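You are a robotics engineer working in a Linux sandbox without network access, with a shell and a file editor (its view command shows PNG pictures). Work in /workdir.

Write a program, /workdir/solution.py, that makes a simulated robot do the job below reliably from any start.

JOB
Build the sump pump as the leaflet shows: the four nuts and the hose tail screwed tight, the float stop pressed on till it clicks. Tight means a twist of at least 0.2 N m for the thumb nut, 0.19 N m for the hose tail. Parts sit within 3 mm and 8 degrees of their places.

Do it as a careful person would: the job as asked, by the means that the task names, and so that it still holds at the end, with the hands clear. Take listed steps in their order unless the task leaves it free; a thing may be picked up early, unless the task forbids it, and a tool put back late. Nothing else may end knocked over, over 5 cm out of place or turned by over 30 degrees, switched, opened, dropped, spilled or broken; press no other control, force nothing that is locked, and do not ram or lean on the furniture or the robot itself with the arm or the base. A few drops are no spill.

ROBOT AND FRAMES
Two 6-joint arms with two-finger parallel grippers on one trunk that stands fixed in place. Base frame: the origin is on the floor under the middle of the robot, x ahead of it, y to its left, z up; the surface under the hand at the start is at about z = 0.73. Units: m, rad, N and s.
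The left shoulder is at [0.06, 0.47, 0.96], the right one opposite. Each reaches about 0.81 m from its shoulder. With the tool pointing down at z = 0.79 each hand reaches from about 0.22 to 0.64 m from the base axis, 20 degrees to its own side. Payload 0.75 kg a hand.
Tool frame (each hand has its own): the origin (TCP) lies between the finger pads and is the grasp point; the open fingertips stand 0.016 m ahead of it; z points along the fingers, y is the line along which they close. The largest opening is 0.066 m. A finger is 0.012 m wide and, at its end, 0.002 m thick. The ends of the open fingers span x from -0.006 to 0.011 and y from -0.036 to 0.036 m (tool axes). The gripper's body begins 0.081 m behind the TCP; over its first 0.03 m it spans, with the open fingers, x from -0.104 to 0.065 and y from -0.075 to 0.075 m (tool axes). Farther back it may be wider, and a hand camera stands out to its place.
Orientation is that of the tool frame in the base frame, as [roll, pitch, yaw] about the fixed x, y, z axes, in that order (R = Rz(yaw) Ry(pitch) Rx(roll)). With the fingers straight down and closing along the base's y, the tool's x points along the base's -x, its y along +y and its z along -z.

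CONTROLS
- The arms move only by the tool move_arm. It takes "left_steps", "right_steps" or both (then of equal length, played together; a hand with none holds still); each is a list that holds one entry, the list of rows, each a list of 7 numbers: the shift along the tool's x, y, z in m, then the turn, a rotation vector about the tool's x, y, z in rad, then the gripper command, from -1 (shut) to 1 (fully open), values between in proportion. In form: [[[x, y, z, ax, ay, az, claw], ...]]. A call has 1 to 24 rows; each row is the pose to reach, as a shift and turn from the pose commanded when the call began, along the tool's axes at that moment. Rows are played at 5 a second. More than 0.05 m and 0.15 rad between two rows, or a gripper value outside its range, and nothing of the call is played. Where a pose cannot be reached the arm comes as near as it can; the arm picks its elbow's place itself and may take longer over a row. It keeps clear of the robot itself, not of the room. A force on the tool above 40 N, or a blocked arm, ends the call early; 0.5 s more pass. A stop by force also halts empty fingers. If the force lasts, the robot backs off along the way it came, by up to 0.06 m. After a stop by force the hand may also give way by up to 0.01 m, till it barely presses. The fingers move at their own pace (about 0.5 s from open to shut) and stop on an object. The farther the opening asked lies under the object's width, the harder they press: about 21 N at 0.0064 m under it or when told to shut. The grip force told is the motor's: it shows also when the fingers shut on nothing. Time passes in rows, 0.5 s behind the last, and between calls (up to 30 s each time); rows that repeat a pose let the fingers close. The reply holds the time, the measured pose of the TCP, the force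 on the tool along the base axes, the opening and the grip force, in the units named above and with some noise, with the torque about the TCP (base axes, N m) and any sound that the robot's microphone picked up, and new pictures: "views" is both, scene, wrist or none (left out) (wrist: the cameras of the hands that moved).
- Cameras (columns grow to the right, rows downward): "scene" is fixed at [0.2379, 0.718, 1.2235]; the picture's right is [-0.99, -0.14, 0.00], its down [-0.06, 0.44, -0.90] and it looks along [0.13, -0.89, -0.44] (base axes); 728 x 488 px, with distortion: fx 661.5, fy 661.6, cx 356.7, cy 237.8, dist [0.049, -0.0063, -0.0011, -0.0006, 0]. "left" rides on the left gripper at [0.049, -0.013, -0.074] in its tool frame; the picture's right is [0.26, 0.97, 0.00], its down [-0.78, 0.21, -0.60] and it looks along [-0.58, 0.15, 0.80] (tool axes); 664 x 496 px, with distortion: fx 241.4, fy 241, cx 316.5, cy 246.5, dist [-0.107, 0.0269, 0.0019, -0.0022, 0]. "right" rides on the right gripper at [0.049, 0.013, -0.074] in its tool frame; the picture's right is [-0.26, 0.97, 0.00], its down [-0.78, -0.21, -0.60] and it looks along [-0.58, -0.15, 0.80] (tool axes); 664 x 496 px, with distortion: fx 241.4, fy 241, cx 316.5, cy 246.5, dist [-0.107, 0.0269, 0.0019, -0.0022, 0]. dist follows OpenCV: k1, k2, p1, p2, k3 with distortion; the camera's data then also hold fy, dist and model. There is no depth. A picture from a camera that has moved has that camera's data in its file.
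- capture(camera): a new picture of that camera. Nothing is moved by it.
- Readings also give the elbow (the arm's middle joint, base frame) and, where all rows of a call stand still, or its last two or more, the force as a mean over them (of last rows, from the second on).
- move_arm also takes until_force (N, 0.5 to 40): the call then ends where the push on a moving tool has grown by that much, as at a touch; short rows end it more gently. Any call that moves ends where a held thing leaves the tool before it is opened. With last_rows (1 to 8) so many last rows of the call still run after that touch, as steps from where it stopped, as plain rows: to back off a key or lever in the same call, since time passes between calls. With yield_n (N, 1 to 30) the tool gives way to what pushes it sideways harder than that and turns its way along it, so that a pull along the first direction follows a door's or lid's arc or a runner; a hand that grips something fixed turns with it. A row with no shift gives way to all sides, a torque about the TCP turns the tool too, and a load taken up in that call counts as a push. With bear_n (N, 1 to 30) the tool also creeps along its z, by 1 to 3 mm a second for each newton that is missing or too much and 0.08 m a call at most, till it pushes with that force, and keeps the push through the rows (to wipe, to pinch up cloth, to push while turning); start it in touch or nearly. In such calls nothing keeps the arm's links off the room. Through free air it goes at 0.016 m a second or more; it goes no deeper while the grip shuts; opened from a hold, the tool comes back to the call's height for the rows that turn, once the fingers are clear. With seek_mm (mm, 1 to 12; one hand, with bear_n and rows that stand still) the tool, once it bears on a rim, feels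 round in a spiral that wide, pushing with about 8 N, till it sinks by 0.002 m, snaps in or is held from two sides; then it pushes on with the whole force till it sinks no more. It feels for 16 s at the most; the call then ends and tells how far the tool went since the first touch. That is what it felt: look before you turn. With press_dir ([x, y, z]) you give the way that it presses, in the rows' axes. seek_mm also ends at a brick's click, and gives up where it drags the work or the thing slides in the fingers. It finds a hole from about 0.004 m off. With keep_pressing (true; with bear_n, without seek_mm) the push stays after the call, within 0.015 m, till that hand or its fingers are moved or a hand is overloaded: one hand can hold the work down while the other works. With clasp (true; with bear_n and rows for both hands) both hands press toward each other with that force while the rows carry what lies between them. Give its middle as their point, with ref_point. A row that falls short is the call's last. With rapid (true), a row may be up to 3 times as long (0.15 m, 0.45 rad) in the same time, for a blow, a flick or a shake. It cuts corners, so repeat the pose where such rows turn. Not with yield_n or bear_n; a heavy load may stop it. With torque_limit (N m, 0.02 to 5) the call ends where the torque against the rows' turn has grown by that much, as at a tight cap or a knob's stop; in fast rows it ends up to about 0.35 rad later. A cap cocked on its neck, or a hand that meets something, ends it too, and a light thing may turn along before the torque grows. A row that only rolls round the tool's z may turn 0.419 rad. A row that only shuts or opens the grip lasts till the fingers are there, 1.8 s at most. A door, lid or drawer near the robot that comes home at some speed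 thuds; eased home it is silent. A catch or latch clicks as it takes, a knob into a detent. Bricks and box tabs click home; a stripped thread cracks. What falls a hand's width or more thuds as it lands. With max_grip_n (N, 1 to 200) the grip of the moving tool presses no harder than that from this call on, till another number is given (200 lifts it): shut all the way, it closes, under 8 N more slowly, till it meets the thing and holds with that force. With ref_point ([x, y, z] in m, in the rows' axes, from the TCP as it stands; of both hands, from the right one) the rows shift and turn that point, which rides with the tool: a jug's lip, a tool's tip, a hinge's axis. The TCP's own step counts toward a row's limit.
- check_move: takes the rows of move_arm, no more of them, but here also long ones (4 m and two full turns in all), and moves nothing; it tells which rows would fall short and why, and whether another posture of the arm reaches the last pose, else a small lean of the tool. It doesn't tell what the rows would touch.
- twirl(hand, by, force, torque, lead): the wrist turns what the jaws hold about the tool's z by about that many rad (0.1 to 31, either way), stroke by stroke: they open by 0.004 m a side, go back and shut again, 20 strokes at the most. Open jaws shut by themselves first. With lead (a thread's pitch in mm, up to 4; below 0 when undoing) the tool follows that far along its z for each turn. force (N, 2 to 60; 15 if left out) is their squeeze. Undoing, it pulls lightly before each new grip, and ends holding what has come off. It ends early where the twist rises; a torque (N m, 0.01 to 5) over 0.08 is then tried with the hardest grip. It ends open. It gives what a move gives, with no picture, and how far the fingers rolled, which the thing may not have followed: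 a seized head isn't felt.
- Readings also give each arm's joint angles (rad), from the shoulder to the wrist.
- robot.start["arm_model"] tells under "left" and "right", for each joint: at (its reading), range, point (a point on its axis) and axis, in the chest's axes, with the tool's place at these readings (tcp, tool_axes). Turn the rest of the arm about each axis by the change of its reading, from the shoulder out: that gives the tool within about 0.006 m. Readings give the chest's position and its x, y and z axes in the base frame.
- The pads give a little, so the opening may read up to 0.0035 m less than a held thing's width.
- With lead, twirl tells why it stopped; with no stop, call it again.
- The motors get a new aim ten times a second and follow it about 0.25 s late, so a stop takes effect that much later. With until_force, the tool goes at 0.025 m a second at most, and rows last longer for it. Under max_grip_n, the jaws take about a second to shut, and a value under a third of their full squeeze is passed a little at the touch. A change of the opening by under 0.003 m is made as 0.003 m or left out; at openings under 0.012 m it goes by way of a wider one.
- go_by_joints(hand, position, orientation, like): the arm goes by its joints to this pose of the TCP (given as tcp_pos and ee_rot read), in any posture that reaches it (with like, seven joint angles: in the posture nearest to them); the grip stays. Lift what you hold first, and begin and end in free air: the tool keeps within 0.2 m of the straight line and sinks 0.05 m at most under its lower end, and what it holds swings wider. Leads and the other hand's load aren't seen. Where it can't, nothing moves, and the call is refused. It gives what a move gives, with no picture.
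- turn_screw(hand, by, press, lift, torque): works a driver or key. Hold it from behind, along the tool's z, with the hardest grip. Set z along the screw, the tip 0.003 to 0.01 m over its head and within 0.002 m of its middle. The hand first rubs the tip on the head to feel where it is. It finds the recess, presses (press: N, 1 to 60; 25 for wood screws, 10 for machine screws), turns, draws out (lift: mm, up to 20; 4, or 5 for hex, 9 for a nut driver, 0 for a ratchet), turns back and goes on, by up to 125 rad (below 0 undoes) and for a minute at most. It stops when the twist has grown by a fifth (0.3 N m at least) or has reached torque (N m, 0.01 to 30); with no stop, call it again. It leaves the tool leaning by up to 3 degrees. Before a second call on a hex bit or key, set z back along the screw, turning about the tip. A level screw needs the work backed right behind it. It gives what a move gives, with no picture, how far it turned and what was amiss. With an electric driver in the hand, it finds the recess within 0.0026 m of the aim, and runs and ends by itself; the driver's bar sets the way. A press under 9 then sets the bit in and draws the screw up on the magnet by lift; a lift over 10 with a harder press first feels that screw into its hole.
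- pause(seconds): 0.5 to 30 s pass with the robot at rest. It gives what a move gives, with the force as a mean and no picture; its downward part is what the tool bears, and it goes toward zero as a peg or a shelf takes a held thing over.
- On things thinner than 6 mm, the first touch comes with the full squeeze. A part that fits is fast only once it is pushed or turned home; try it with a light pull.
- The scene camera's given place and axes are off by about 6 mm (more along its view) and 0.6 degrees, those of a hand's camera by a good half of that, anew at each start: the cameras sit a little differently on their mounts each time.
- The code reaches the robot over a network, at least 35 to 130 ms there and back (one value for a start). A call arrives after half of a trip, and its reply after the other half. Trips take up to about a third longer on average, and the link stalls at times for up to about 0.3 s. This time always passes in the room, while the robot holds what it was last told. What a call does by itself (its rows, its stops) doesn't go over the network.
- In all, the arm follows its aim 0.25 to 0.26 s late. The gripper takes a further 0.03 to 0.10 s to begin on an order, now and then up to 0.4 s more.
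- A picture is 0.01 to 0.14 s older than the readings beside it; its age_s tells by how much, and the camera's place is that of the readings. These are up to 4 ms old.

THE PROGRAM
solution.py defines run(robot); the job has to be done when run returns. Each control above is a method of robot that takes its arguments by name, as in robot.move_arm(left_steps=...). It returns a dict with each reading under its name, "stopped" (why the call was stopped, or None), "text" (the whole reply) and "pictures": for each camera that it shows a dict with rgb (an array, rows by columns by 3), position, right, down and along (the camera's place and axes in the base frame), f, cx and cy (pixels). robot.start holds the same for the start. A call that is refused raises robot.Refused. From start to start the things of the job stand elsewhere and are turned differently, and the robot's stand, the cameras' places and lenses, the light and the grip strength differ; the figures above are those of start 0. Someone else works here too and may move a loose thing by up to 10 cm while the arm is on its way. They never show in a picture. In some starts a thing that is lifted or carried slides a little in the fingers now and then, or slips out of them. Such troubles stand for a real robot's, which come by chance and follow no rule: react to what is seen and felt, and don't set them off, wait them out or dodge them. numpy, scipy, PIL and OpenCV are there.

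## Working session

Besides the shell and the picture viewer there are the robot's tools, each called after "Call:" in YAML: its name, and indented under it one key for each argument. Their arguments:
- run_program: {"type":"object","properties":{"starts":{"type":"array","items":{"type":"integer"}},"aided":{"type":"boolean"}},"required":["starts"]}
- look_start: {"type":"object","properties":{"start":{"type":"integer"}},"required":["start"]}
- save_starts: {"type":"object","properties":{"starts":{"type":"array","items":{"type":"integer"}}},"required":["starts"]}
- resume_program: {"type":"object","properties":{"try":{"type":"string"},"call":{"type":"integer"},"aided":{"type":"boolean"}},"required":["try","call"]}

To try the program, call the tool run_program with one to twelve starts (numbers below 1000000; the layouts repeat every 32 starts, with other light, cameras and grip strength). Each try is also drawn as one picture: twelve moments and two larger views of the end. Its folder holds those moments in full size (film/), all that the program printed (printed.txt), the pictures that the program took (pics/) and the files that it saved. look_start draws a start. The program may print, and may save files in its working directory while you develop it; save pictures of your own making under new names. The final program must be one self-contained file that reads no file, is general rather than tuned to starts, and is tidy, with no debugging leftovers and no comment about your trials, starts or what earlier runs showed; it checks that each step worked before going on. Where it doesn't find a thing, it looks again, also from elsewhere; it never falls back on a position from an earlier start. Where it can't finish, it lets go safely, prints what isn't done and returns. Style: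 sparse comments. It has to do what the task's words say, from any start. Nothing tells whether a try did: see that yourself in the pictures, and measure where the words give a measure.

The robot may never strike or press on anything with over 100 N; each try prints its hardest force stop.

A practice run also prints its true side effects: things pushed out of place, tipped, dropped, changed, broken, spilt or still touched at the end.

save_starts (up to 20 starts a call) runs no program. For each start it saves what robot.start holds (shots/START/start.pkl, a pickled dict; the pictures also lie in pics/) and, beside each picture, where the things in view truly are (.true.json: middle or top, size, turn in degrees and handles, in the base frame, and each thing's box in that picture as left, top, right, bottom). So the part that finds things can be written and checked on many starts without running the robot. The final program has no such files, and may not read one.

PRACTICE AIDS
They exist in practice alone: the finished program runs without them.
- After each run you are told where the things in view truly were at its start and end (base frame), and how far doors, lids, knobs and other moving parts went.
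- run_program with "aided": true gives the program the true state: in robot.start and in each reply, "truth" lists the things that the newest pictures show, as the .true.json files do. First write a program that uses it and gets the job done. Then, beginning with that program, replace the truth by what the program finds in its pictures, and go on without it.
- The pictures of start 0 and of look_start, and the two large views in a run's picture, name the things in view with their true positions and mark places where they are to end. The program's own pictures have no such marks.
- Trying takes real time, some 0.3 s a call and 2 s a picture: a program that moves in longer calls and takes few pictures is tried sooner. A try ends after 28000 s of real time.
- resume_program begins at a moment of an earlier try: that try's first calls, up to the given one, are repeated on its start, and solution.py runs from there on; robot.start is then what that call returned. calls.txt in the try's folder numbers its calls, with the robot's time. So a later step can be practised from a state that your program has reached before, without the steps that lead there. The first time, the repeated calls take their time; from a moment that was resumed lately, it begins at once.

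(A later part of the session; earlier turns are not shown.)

```bash
cd /workdir; ls -la . src dev; wc -l src/*; cat src/a_geom.py src/b_shape.py
```

```text
.:
total 40
drwxr-xr-x  8 agent agent 4096 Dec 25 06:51 .
drwxr-xr-x 22 root  root  4096 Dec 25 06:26 ..
drwxr-xr-x  3 agent agent 4096 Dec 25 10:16 dev
drwxr-xr-x  2 agent agent 4096 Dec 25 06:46 pics
drwxr-xr-x 52 agent agent 4096 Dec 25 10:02 runs
drwxr-xr-x 38 agent agent 4096 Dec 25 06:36 shots
-rw-r--r--  1 agent agent   46 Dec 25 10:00 solution.py
drwxr-xr-x  2 agent agent 4096 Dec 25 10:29 src
drwxr-xr-x  3 agent agent 4096 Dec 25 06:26 start0
-rw-r--r--  1 agent agent  476 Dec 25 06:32 tools_truth.py

dev:
total 116
drwxr-xr-x 3 agent agent 4096 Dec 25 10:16 .
drwxr-xr-x 8 agent agent 4096 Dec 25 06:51 ..
drwxr-xr-x 2 agent agent 4096 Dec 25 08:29 __pycache__
-rw-r--r-- 1 agent agent 1464 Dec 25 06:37 base0.py
-rw-r--r-- 1 agent agent  973 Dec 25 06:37 cam.py
-rw-r--r-- 1 agent agent  517 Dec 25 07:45 closeups.py
-rw-r--r-- 1 agent agent 1342 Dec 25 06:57 collect1.py
-rw-r--r-- 1 agent agent 1509 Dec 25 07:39 collect2.py
-rw-r--r-- 1 agent agent 1354 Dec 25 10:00 collect3.py
-rw-r--r-- 1 agent agent  343 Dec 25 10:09 data.py
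-rw-r--r-- 1 agent agent 1320 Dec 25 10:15 det.py
-rw-r--r-- 1 agent agent 2249 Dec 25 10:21 det2.py
-rw-r--r-- 1 agent agent  350 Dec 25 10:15 ed.py
-rw-r--r-- 1 agent agent 2699 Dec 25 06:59 errfit.py
-rw-r--r-- 1 agent agent 2290 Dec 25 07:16 finger_geo.py
-rw-r--r-- 1 agent agent  705 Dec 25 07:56 fits.py
-rw-r--r-- 1 agent agent 3105 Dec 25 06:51 foot_g.pkl
-rw-r--r-- 1 agent agent 1862 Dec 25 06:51 foot_geo.py
-rw-r--r-- 1 agent agent 3185 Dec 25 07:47 geo.py
-rw-r--r-- 1 agent agent 2575 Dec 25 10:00 hooks.py
-rw-r--r-- 1 agent agent 3348 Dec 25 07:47 lib.py
-rw-r--r-- 1 agent agent 1389 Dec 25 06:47 mont.py
-rw-r--r-- 1 agent agent  619 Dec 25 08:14 offline.py
-rw-r--r-- 1 agent agent 1278 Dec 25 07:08 plot.py
-rw-r--r-- 1 agent agent 3037 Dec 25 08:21 put1.py
-rw-r--r-- 1 agent agent 1159 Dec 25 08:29 rec.py
-rw-r--r-- 1 agent agent 1866 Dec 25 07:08 sagfit.py
-rw-r--r-- 1 agent agent  680 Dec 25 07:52 seed0.py
-rw-r--r-- 1 agent agent 2996 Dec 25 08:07 xarm.py

src:
total 92
drwxr-xr-x 2 agent agent  4096 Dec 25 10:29 .
drwxr-xr-x 8 agent agent  4096 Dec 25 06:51 ..
-rw-r--r-- 1 agent agent  1693 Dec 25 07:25 a_geom.py
-rw-r--r-- 1 agent agent  8564 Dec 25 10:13 b_shape.py
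-rw-r--r-- 1 agent agent  8642 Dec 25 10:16 c_vision.py
-rw-r--r-- 1 agent agent  1960 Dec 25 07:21 d_kin.py
-rw-r--r-- 1 agent agent 13287 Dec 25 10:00 e_hand.py
-rw-r--r-- 1 agent agent  7302 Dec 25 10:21 f_parts.py
-rw-r--r-- 1 agent agent 11510 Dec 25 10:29 g2_find.py
-rw-r--r-- 1 agent agent  3378 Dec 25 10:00 g_scene.py
-rw-r--r-- 1 agent agent  4038 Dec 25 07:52 h_bench.py
-rw-r--r-- 1 agent agent  8031 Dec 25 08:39 j_handling.py
   89 src/a_geom.py
  186 src/b_shape.py
  182 src/c_vision.py
   47 src/d_kin.py
  267 src/e_hand.py
  130 src/f_parts.py
  218 src/g2_find.py
   68 src/g_scene.py
   93 src/h_bench.py
  161 src/j_handling.py
 1441 total
import copy
import functools
import itertools

import cv2
import numpy as np
from scipy import ndimage
from scipy.optimize import least_squares
from scipy.spatial.transform import Rotation

MM = 0.001
DEG = np.pi / 180
X, Y, Z = np.eye(3)


class Trouble(Exception):
    """A step did not work as planned."""


# ---------------------------------------------------------------- geometry

def unit(v):
    v = np.asarray(v, float)
    return v / np.maximum(np.linalg.norm(v, axis=-1, keepdims=True), 1e-12)


def norm(v):
    return float(np.linalg.norm(v))


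def rot(v):
    return cv2.Rodrigues(np.asarray(v, float).reshape(3))[0]


def rotvec(R):
    return Rotation.from_matrix(R).as_rotvec()


def pose(R=np.eye(3), p=(0, 0, 0)):
    T = np.eye(4)
    T[:3, :3], T[:3, 3] = R, p
    return T


def inv(T):
    return pose(T[:3, :3].T, -T[:3, :3].T @ T[:3, 3])


def apply(T, P):
    return np.asarray(P) @ T[:3, :3].T + T[:3, 3]


def shift(v):
    return pose(p=v)


def turn(v, about=(0, 0, 0)):
    R = rot(v)
    return pose(R, about - R @ about)


def step(x):
    return pose(rot(x[3:]), x[:3])


def gap(A, B):
    """The step, in A's axes, that leads from pose A to pose B."""
    D = inv(A) @ B
    return np.r_[D[:3, 3], rotvec(D[:3, :3])]


def swing(a, b):
    """The shortest rotation vector that takes direction a to direction b."""
    c = np.cross(a, b)
    if norm(c) < 1e-9 and np.dot(a, b) < 0:
        return np.pi * unit(np.cross(a, [0.6, 0.48, 0.64]))
    return unit(c) * np.arctan2(norm(c), np.dot(a, b))


def angle(a, b):
    return norm(swing(a, b))


def wrap(a):
    return (a + np.pi) % (2 * np.pi) - np.pi


def heading(v):
    return np.arctan2(v[1], v[0])


# ---------------------------------------------------------------- shapes

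class Shape:
    """A body made of upright tubes and blocks, with the edges that a camera can see of it. Built in mm."""

    def __init__(self):
        self.rings, self.walls, self.lines, self.tubes, self.blocks = [], [], [], [], []
        self.middle = np.zeros(3)
        self.cache = {}

    def ring(self, r, z, at=(0, 0), w=1.0, cord=0.0):
        self.rings.append((*at, z, r, cord, w))
        return self

    def wall(self, r, z0, z1, at=(0, 0), w=1.0, r1=None):
        self.walls.append((*at, z0, r, z1, r if r1 is None else r1, w))
        return self

    def tube(self, r, z0, z1, bore=0.0, at=(0, 0)):
        self.tubes.append((*at, z0, z1, bore, r))
        return self

    def drum(self, r, z0, z1, bore=0.0, at=(0, 0), w=1.0, ends=(1, 1)):
        self.tube(r, z0, z1, bore, at).wall(r, z0, z1, at, w)
        for z, end in zip((z0, z1), ends):
            if end:
                self.ring(r, z, at, w * end)
                if bore:
                    self.ring(bore, z, at, w * end)
        return self

    def line(self, a, b, w=1.0):
        self.lines.append((*a, *b, w))
        return self

    def frame(self, at, half, z, w=1.0):
        c = [(at[0] + i * half[0], at[1] + j * half[1], z) for i, j in ((1, 1), (-1, 1), (-1, -1), (1, -1))]
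        for k in range(4):
            self.line(c[k - 1], c[k], w)
        return self

    def block(self, at, half, z0, z1, yaw=0.0):
        self.blocks.append((*at, z0, z1, *half, yaw))
        return self

    def add(self, other, at=(0, 0, 0), w=1.0):
        x, y, z = at
        self.rings += [(np.add(e, (x, y, z, 0, 0, 0)) * (1, 1, 1, 1, 1, w)) for e in other.rings if w]
        self.walls += [(np.add(e, (x, y, z, 0, z, 0, 0)) * (1, 1, 1, 1, 1, 1, w)) for e in other.walls if w]
        self.lines += [(np.add(e, (x, y, z, x, y, z, 0)) * (1, 1, 1, 1, 1, 1, w)) for e in other.lines if w]
        self.tubes += [np.add(e, (x, y, z, z, 0, 0)) for e in other.tubes]
        self.blocks += [np.add(e, (x, y, z, z, 0, 0, 0)) for e in other.blocks]
        return self

    def points(self, spacing):
        """Points along all edges; those of a wall or a cord lie on its axis, with its radius beside them."""
        P, tangent, radius, weight, curve = [], [], [], [], []

        def put(p, t, r, w):
            P.append(p)
            tangent.append(np.broadcast_to(t, p.shape))
            radius.append(np.broadcast_to(r, len(p)))
            weight.append(np.full(len(p), w))
            curve.append(np.full(len(p), len(curve)))

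        def spread(length):
            n = max(1, int(length / spacing + 0.37))
            return (np.arange(n) + 0.5) / n

        for x, y, z, r, cord, w in self.rings:
            a = 2 * np.pi * spread(max(2 * np.pi * r, 8 * spacing))
            c, s = np.cos(a), np.sin(a)
            put(np.c_[x + r * c, y + r * s, z + 0 * a], np.c_[-s, c, 0 * a], cord, w)
        for x, y, z0, r0, z1, r1, w in self.walls:
            u = spread(abs(z1 - z0) * 0.7)
            for side in (1, -1):
                put(np.c_[x + 0 * u, y + 0 * u, z0 + u * (z1 - z0)], (side * (r1 - r0), 0, z1 - z0),
                    side * (r0 + u * (r1 - r0)), w)
        for *ends, w in self.lines:
            a, b = np.array(ends[:3]), np.array(ends[3:])
            put(a + spread(norm(b - a))[:, None] * (b - a), b - a, 0, w)
        P, tangent, radius, weight, curve = map(np.concatenate, (P, tangent, radius, weight, curve))
        return P * MM, unit(tangent), radius * MM, weight, curve

    def outline(self, eye, spacing):
        level = int(np.clip(round(2 * np.log2(spacing / MM)), -1, 5))
        if level not in self.cache:
            self.cache[level] = self.points(2 ** (level / 2))
        P, tangent, radius, weight, curve = self.cache[level]
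        P, tangent, weight = P.copy(), tangent.copy(), weight.copy()
        k = tangent[:, 2] == 0
        P[k] += unit(np.cross(tangent[k], eye - P[k])) * radius[k, None]
        k = ~k & (radius != 0)
        to_eye, r, t = eye - P[k], radius[k], tangent[k]
        flat = np.hypot(to_eye[:, 0], to_eye[:, 1]) + 1e-9
        flare = np.sign(r) * t[:, 0] / t[:, 2]
        c = (abs(r) + flare * to_eye[:, 2]) / flat
        a = heading(to_eye.T) + np.sign(r) * np.arccos(np.clip(c, -1, 1))
        out = np.c_[np.cos(a), np.sin(a), 0 * a]
        P[k] += out * abs(r)[:, None]
        tangent[k] = out * flare[:, None] + Z
        weight[k] *= (abs(c) < 0.97) * np.minimum(1, 1.4 * flat / np.linalg.norm(to_eye, axis=1))
        return P, tangent, weight, curve

    def hides(self, eye, P, slack=0.25):
        """Which of the points the body hides from the eye."""
        P = P / MM
        D = eye / MM - P
        D[abs(D) < 1e-6] = 1e-6
        hidden = np.zeros(len(P), bool)
        (px, py, pz), (dx, dy, dz) = P.T[:, :, None], D.T[:, :, None]

        def slab(p, d, lo, hi, t0=0.0, t1=1.0):
            a, b = (lo + slack - p) / d, (hi - slack - p) / d
            return np.maximum(np.minimum(a, b), t0), np.minimum(np.maximum(a, b), t1)

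        if self.tubes:
            x, y, z0, z1, bore, r = np.array(self.tubes).T
            t0, t1 = slab(pz, dz, z0, z1)
            a, b, c = dx * dx + dy * dy, (px - x) * dx + (py - y) * dy, (px - x) ** 2 + (py - y) ** 2
            t = np.minimum(np.maximum(-b / a, t0), t1)
            far = np.maximum((a * t0 + 2 * b) * t0, (a * t1 + 2 * b) * t1) + c
            hidden |= ((t0 < t1) & ((a * t + 2 * b) * t + c < (r - slack) ** 2) & (far > (bore + slack) ** 2)).any(1)
        if self.blocks:
            x, y, z0, z1, ha, hb, yaw = np.array(self.blocks).T
            c, s = np.cos(yaw), np.sin(yaw)
            t0, t1 = slab(pz, dz, z0, z1)
            t0, t1 = slab((px - x) * c + (py - y) * s, dx * c + dy * s + 1e-9, -ha, ha, t0, t1)
            t0, t1 = slab((py - y) * c - (px - x) * s, dy * c - dx * s + 1e-9, -hb, hb, t0, t1)
            hidden |= (t0 < t1).any(1)
        return hidden

    def distance(self, P):
        """How far each point lies outside the body."""
        px, py, pz = (P / MM).T[:, :, None]
        sides = []
        if self.tubes:
            x, y, z0, z1, bore, r = np.array(self.tubes).T
            rho = np.hypot(px - x, py - y)
            sides.append([np.maximum(rho - r, np.where(bore > 0, bore, -r) - rho), np.maximum(z0 - pz, pz - z1)])
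        if self.blocks:
            x, y, z0, z1, ha, hb, yaw = np.array(self.blocks).T
            c, s = np.cos(yaw), np.sin(yaw)
            sides.append([abs((px - x) * c + (py - y) * s) - ha, abs((py - y) * c - (px - x) * s) - hb,
                          np.maximum(z0 - pz, pz - z1)])
        d = [np.linalg.norm(np.maximum(s, 0), axis=0) + np.minimum(np.max(s, 0), 0) for s in sides]
        return np.hstack(d).min(1) * MM

    def skin(self):
        """Points spread over the body's surface, some 6 mm apart."""
        if 'skin' not in self.cache:
            def span(a, b):
                return np.linspace(a, b, int(abs(b - a) / 7) + 2)
            P = [(x + u * np.cos(a), y + u * np.sin(a), z) for x, y, z0, z1, bore, r in self.tubes
                 for z in span(z0, z1) for u in (span(bore, r) if z in (z0, z1) else [r])
                 for a in np.linspace(0, 2 * np.pi, int(u) + 6, endpoint=False)]
            P += [rot(Z * yaw) @ (u, v, z) + (x, y, 0) for x, y, z0, z1, ha, hb, yaw in self.blocks
                  for u in span(-ha, ha) for v in span(-hb, hb) for z in (z0, z1)]
            self.cache['skin'] = np.array(P) * MM
        return self.cache['skin']

    def bounds(self):
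        if 'bounds' not in self.cache:
            ends = [((x - r, y - r, z0), (x + r, y + r, z1)) for x, y, z0, z1, _, r in self.tubes]
            for x, y, z0, z1, ha, hb, yaw in self.blocks:
                a, b, _ = abs(rot(Z * yaw)) @ (ha, hb, 0)
                ends.append(((x - a, y - b, z0), (x + a, y + b, z1)))
            self.cache['bounds'] = np.min(ends, (0, 1)) * MM, np.max(ends, (0, 1)) * MM
        return self.cache['bounds']


def clearance(balls, things, limit=0.03):
    """The least gap between balls (x, y, z, radius) and things (shape, pose), up to the limit."""
    for shape, T in things:
        P = apply(inv(T), balls[:, :3])
        lo, hi = shape.bounds()
        near = np.maximum(lo - P, P - hi).max(1) < balls[:, 3] + limit
        if near.any():
            limit = min(limit, (shape.distance(P[near]) - balls[near, 3]).min())
    return limit


def moved(T, balls):
    return np.c_[apply(T, balls[:, :3]), balls[:, 3]]
```

```bash
cd /workdir; cat src/c_vision.py src/d_kin.py
```

```text
# ---------------------------------------------------------------- pictures

WOOD, BLUE, GREEN, RED, YELLOW, GLARE, GREY, DARK = (1 << k for k in range(8))


def chroma(rgb):
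    """Logarithms of red over green, of green and of blue over green."""
    tone = np.log(rgb + np.float32(4))
    return tone - tone[..., 1:2] * np.float32([1, 0, 1])


def paints(rgb, wood):
    """The colour classes of pixels, one bit each, judged against the wood as that camera shows it."""
    red, light, blue = np.moveaxis(chroma(rgb) - wood, -1, 0)
    grey = (abs(red + 0.18) < 0.13) & (abs(blue - 0.27) < 0.17)
    classes = ((abs(red) < 0.1) & (abs(blue) < 0.12), (blue > 0.48) & (red < -0.25), (red < -0.42) & (blue < 0.4),
               red > 0.33, (blue < -0.2) & (abs(red) < 0.3), (light > 0.45) & (red < -0.09) & (blue < 0.22), grey,
               grey & (light < -0.45))
    return sum(c.astype(np.uint8) << k for k, c in enumerate(classes))


def edge_field(rgb):
    """Edges as complex numbers: their size is up to 1, their angle twice that of the edge's normal."""
    tone = np.log(rgb + np.float32(30))
    tone = 2 * tone - tone.mean(-1, keepdims=True)
    gx, gy = (cv2.Sobel(tone, -1, *d, scale=1 / 8) for d in ((1, 0), (0, 1)))
    field = (gx * gx - gy * gy).mean(-1) + 2j * (gx * gy).mean(-1)
    return field / (cv2.dilate(abs(field), np.ones((3, 3))) + 0.022 ** 2)


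class View:
    """A picture, the pose of its camera and, for each pixel, how far it sees before it meets the hand."""

    def __init__(self, pic, T=None):
        self.tone = cv2.GaussianBlur(np.asarray(pic['rgb']).astype(np.uint16) * 64, (0, 0), 0.6)
        self.rgb = np.asarray(pic['rgb'])  #D
        self.number = pic.get('number')  #D
        self.f = np.array([pic['f'], pic.get('fy', pic['f'])])
        self.c = np.array([pic['cx'], pic['cy']])
        self.dist = np.array(pic.get('dist', [0.0] * 5), float)
        u, _, v = np.linalg.svd(np.array([pic['right'], pic['down'], pic['along']], float).T)
        self.T = pose(u @ v, pic['position']) if T is None else T
        self.size = np.array(self.tone.shape[1::-1])
        self.free = np.full(self.tone.shape[:2], 9.0, np.float16)

    def paint(self):
        bits = paints(self.tone / np.float32(64), self.arm.wood)
        return bits | np.roll(bits, 1, 0) | np.roll(bits, -1, 0) | np.roll(bits, 1, 1) | np.roll(bits, -1, 1)

    def field(self):
        return ndimage.gaussian_filter(edge_field(self.tone / np.float32(64)), 0.9) * (self.free > 1)

    def pick(self, image, uv):
        k = np.clip(uv + 0.5, 0, self.size - 1).astype(int)
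        return image[k[..., 1], k[..., 0]]

    def lens(self, Q):
        z = np.maximum(Q[..., 2], 1e-4)
        x, y = np.clip(Q[..., 0] / z, -4, 4), np.clip(Q[..., 1] / z, -4, 4)
        k1, k2, p1, p2 = self.dist[:4]
        r2 = x * x + y * y
        s = 1 + r2 * (k1 + k2 * r2)
        return np.stack([x * s + 2 * p1 * x * y + p2 * (r2 + 2 * x * x),
                         y * s + 2 * p2 * x * y + p1 * (r2 + 2 * y * y)], -1) * self.f + self.c

    def project(self, P):
        return self.lens(apply(inv(self.T), P))

    def rays(self, uv):
        K = np.array([[self.f[0], 0, self.c[0]], [0, self.f[1], self.c[1]], [0, 0, 1]])
        n = cv2.undistortPointsIter(np.asarray(uv, float).reshape(-1, 1, 2), K, self.dist, None, None, (3, 30, 1e-6))
        return unit(np.c_[n[:, 0], np.ones(len(n))]) @ self.T[:3, :3].T

    def at_height(self, uv, z):
        r, eye = self.rays(uv), self.T[:3, 3]
        return eye + r * (z - eye[2]) / np.minimum(r[:, 2:], -1e-3)

    def shows(self, uv, margin=3, depth=1.0):
        inside = ((uv >= margin) & (uv < self.size - 1 - margin)).all(-1)
        return inside & (self.pick(self.free, uv) > depth)

    def sees(self, P, bodies=()):
        """Which points show in the picture, hidden neither by the hand nor by the bodies."""
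        Q = apply(inv(self.T), P)
        ok = self.shows(self.lens(Q), 3, Q[:, 2]) & (Q[:, 2] > 0.01)
        for shape, T in bodies:
            ok[ok] = ~shape.hides(apply(inv(T), self.T[:3, 3]), apply(inv(T), P[ok]))
        return ok

    def colours(self, uv):
        flat = np.asarray(uv, np.float32).reshape(-1, 2)
        grid = np.resize(flat, (len(flat) // 512 + 1, 512, 2))
        out = cv2.remap(self.tone, grid, None, cv2.INTER_LINEAR, borderMode=cv2.BORDER_REPLICATE)
        return out.reshape(-1, 3)[:len(flat)].reshape(*np.shape(uv)[:-1], 3) / np.float32(64)


class Outline:
    """The visible edge points of a shape at a pose, and how they move across themselves as the pose changes."""

    def __init__(self, view, shape, T, others=(), spacing=3.0):
        C = inv(view.T) @ T
        eye = inv(C)[:3, 3]
        P, tangent, weight, curve = shape.outline(eye, spacing * norm(eye - shape.middle) / view.f[0])
        ok = view.sees(apply(T, P), [(shape, T), *others])
        self.index = np.flatnonzero(ok)  #D
        self.P, self.weight, self.Q = P[ok], weight[ok], apply(C, P[ok])
        self.uv = view.lens(self.Q)
        self.slope = slope = np.stack([view.lens(self.Q + 1e-5 * a) - self.uv for a in C[:3, :3].T], -1) / 1e-5
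        self.along = unit(np.einsum('nij,nj->ni', slope, tangent[ok]))
        self.normal = self.along[:, ::-1] * [1, -1]
        g = np.einsum('ni,nij->nj', self.normal, slope)
        self.J = np.c_[g, np.cross(self.P, g)]


class Edges(Outline):
    """An outline with the picture's edge strength across each of its points."""

    def __init__(self, view, shape, T, reach, others=()):
        super().__init__(view, shape, T, others)
        self.d = np.arange(-reach, reach + 0.1, 0.5)
        across = np.r_[self.d[0] - [1, 0.5], self.d, self.d[-1] + [0.5, 1]]
        grid = (self.uv[:, None, None] + across[:, None, None] * self.normal[:, None, None]
                + np.array([-2.0, -1, 0, 1, 2])[:, None] * self.along[:, None, None])
        tone = view.colours(grid).mean(2) + 45
        tone /= tone.mean(1, keepdims=True)
        change = (tone[:, 4:] - tone[:, :-4] + 2 * (tone[:, 3:-1] - tone[:, 1:-3])) / 4
        grey = change.mean(-1)
        S = np.sqrt(grey ** 2 + 4 * ((change - grey[..., None]) ** 2).mean(-1))
        S *= view.shows(grid[:, 2:-2, 2], 1, self.Q[:, 2:])
        lo, mid, hi = S[:, :-2], S[:, 1:-1], S[:, 2:]
        contrast = mid / tone[:, 3:-3].mean(-1)
        self.peak = ((mid > lo) & (mid >= hi) & (lo > 0) & (hi > 0)) * contrast ** 2 / (contrast ** 2 + 0.03 ** 2)
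        self.peak *= np.sqrt(mid / (ndimage.maximum_filter1d(S, 13, axis=1)[:, 1:-1] + 1e-9))
        self.where = self.d[1:-1] + 0.25 * (hi - lo) / np.maximum(2 * mid - lo - hi, 1e-9) * (self.peak > 0)

    def match(self, expected, spread):
        """Where each point's edge probably lies, and how sure that is."""
        p = self.peak * np.exp(-0.5 * ((self.where - expected[:, None]) / spread) ** 2)
        s = p.sum(1)
        return (p * self.where).sum(1) / (s + 1e-9), s / (s + 0.15)

    def support(self, tolerance=0.8):
        if not len(self.P):
            return np.zeros(0)
        return (self.peak * np.exp(-0.5 * (self.where / tolerance) ** 2)).max(1)


class Fit:
    """A pose found in pictures: score is the mean support of its edges, count their number, cov its covariance."""

    def __init__(self, T, score, count, cov):
        self.T, self.score, self.count, self.cov = T, score, count, cov
        self.p, self.axis = T[:3, 3], T[:3, 2]


def fit(views, shape, T, sigma, spreads=(4, 2, 1), prior=None, others=()):
    """Lay a shape on the pictures' edges. sigma: how far each of its six freedoms may stray from the prior."""
    prior = T if prior is None else prior
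    sigma = np.asarray(sigma, float)
    info = np.diag(sigma ** -2.0) if sigma.ndim == 1 else np.linalg.inv(sigma)
    H = info
    for spread in spreads:
        edges = [e for e in (Edges(v, shape, T, int(2.5 * spread + 2), others) for v in views) if len(e.P)]
        if not edges:
            break
        x, off = np.zeros(6), gap(prior, T)
        for s in spread * np.array([1, 1, 0.85, 0.7, 0.6]):
            H, b = info.copy(), -info @ off
            for e in edges:
                d, sure = e.match(e.J @ x, s)
                w = e.weight * sure / (1 + s * s)
                H += e.J.T @ (e.J * w[:, None])
                b += e.J.T @ (w * d)
            x = np.linalg.solve(H, b)
        T = T @ step(x)
    edges = [Edges(v, shape, T, 4, others) for v in views]
    count = sum(e.weight.sum() for e in edges)
    return Fit(T, sum(e.weight @ e.support() for e in edges) / (count + 4), count, np.linalg.inv(H))


# ---------------------------------------------------------------- kinematics

UPPER, CRANK, FORE, HAND = 0.30585, 0.19596, 0.3, 0.1997
LOW = np.array([-3.05, -1.81, 0.04, -3.05, -1.83, -3.05])
HIGH = np.array([3.05, 1.2217, 3.1, 3.05, 2.19, 3.05])
DOWN = np.diag([-1.0, 1, -1])


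def links(shoulder, q):
    """The tool's pose, and a point on each joint's axis with that axis."""
    R0 = rot(Z * q[0])
    R2 = R0 @ rot(Y * (q[1] + q[2]))
    R3 = R2 @ rot(Z * q[3])
    R5 = R3 @ rot(Y * q[4]) @ rot(Z * q[5])
    elbow = shoulder + UPPER * R0 @ [np.sin(q[1] + CRANK), 0, np.cos(q[1] + CRANK)]
    wrist = elbow + FORE * R2[:, 2]
    points = np.array([shoulder, shoulder, elbow, wrist, wrist, wrist])
    axes = np.array([Z, R0[:, 1], R0[:, 1], R2[:, 2], R3[:, 1], R5[:, 2]])
    return pose(R5, wrist + HAND * R5[:, 2]), points, axes


def jacobian(shoulder, q, point):
    _, points, axes = links(shoulder, q)
    return np.c_[np.cross(axes, point - points), axes].T


def solve(shoulder, T):
    """The joint angles for a tool pose, elbow up; None where the arm is too short."""
    w = T[:3, 3] - HAND * T[:3, 2] - shoulder
    c = (w @ w - UPPER ** 2 - FORE ** 2) / (2 * UPPER * FORE)
    if abs(c) >= 1:
        return None
    bend = np.arccos(c)
    lean = np.arctan2(np.hypot(w[0], w[1]), w[2]) - np.arctan2(FORE * np.sin(bend), UPPER + FORE * c)
    M = (rot(Z * heading(w)) @ rot(Y * (lean + bend))).T @ T[:3, :3]
    return np.array([heading(w), lean - CRANK, bend + CRANK, np.arctan2(M[1, 2], M[0, 2]),
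                     np.arccos(np.clip(M[2, 2], -1, 1)), np.arctan2(M[2, 1], -M[2, 0])])


def reach(shoulder, T):
    """Joint angles for a tool pose that keep clear of the limits and of a straight elbow or wrist, or None."""
    q = solve(shoulder, T)
    if q is None or (q < LOW + 0.07).any() or (q > HIGH - [0.07, 0.0, 0.07, 0.07, 0.07, 0.07]).any():
        return None
    return q if q[2] > CRANK + 0.25 and q[4] > 0.25 else None
```

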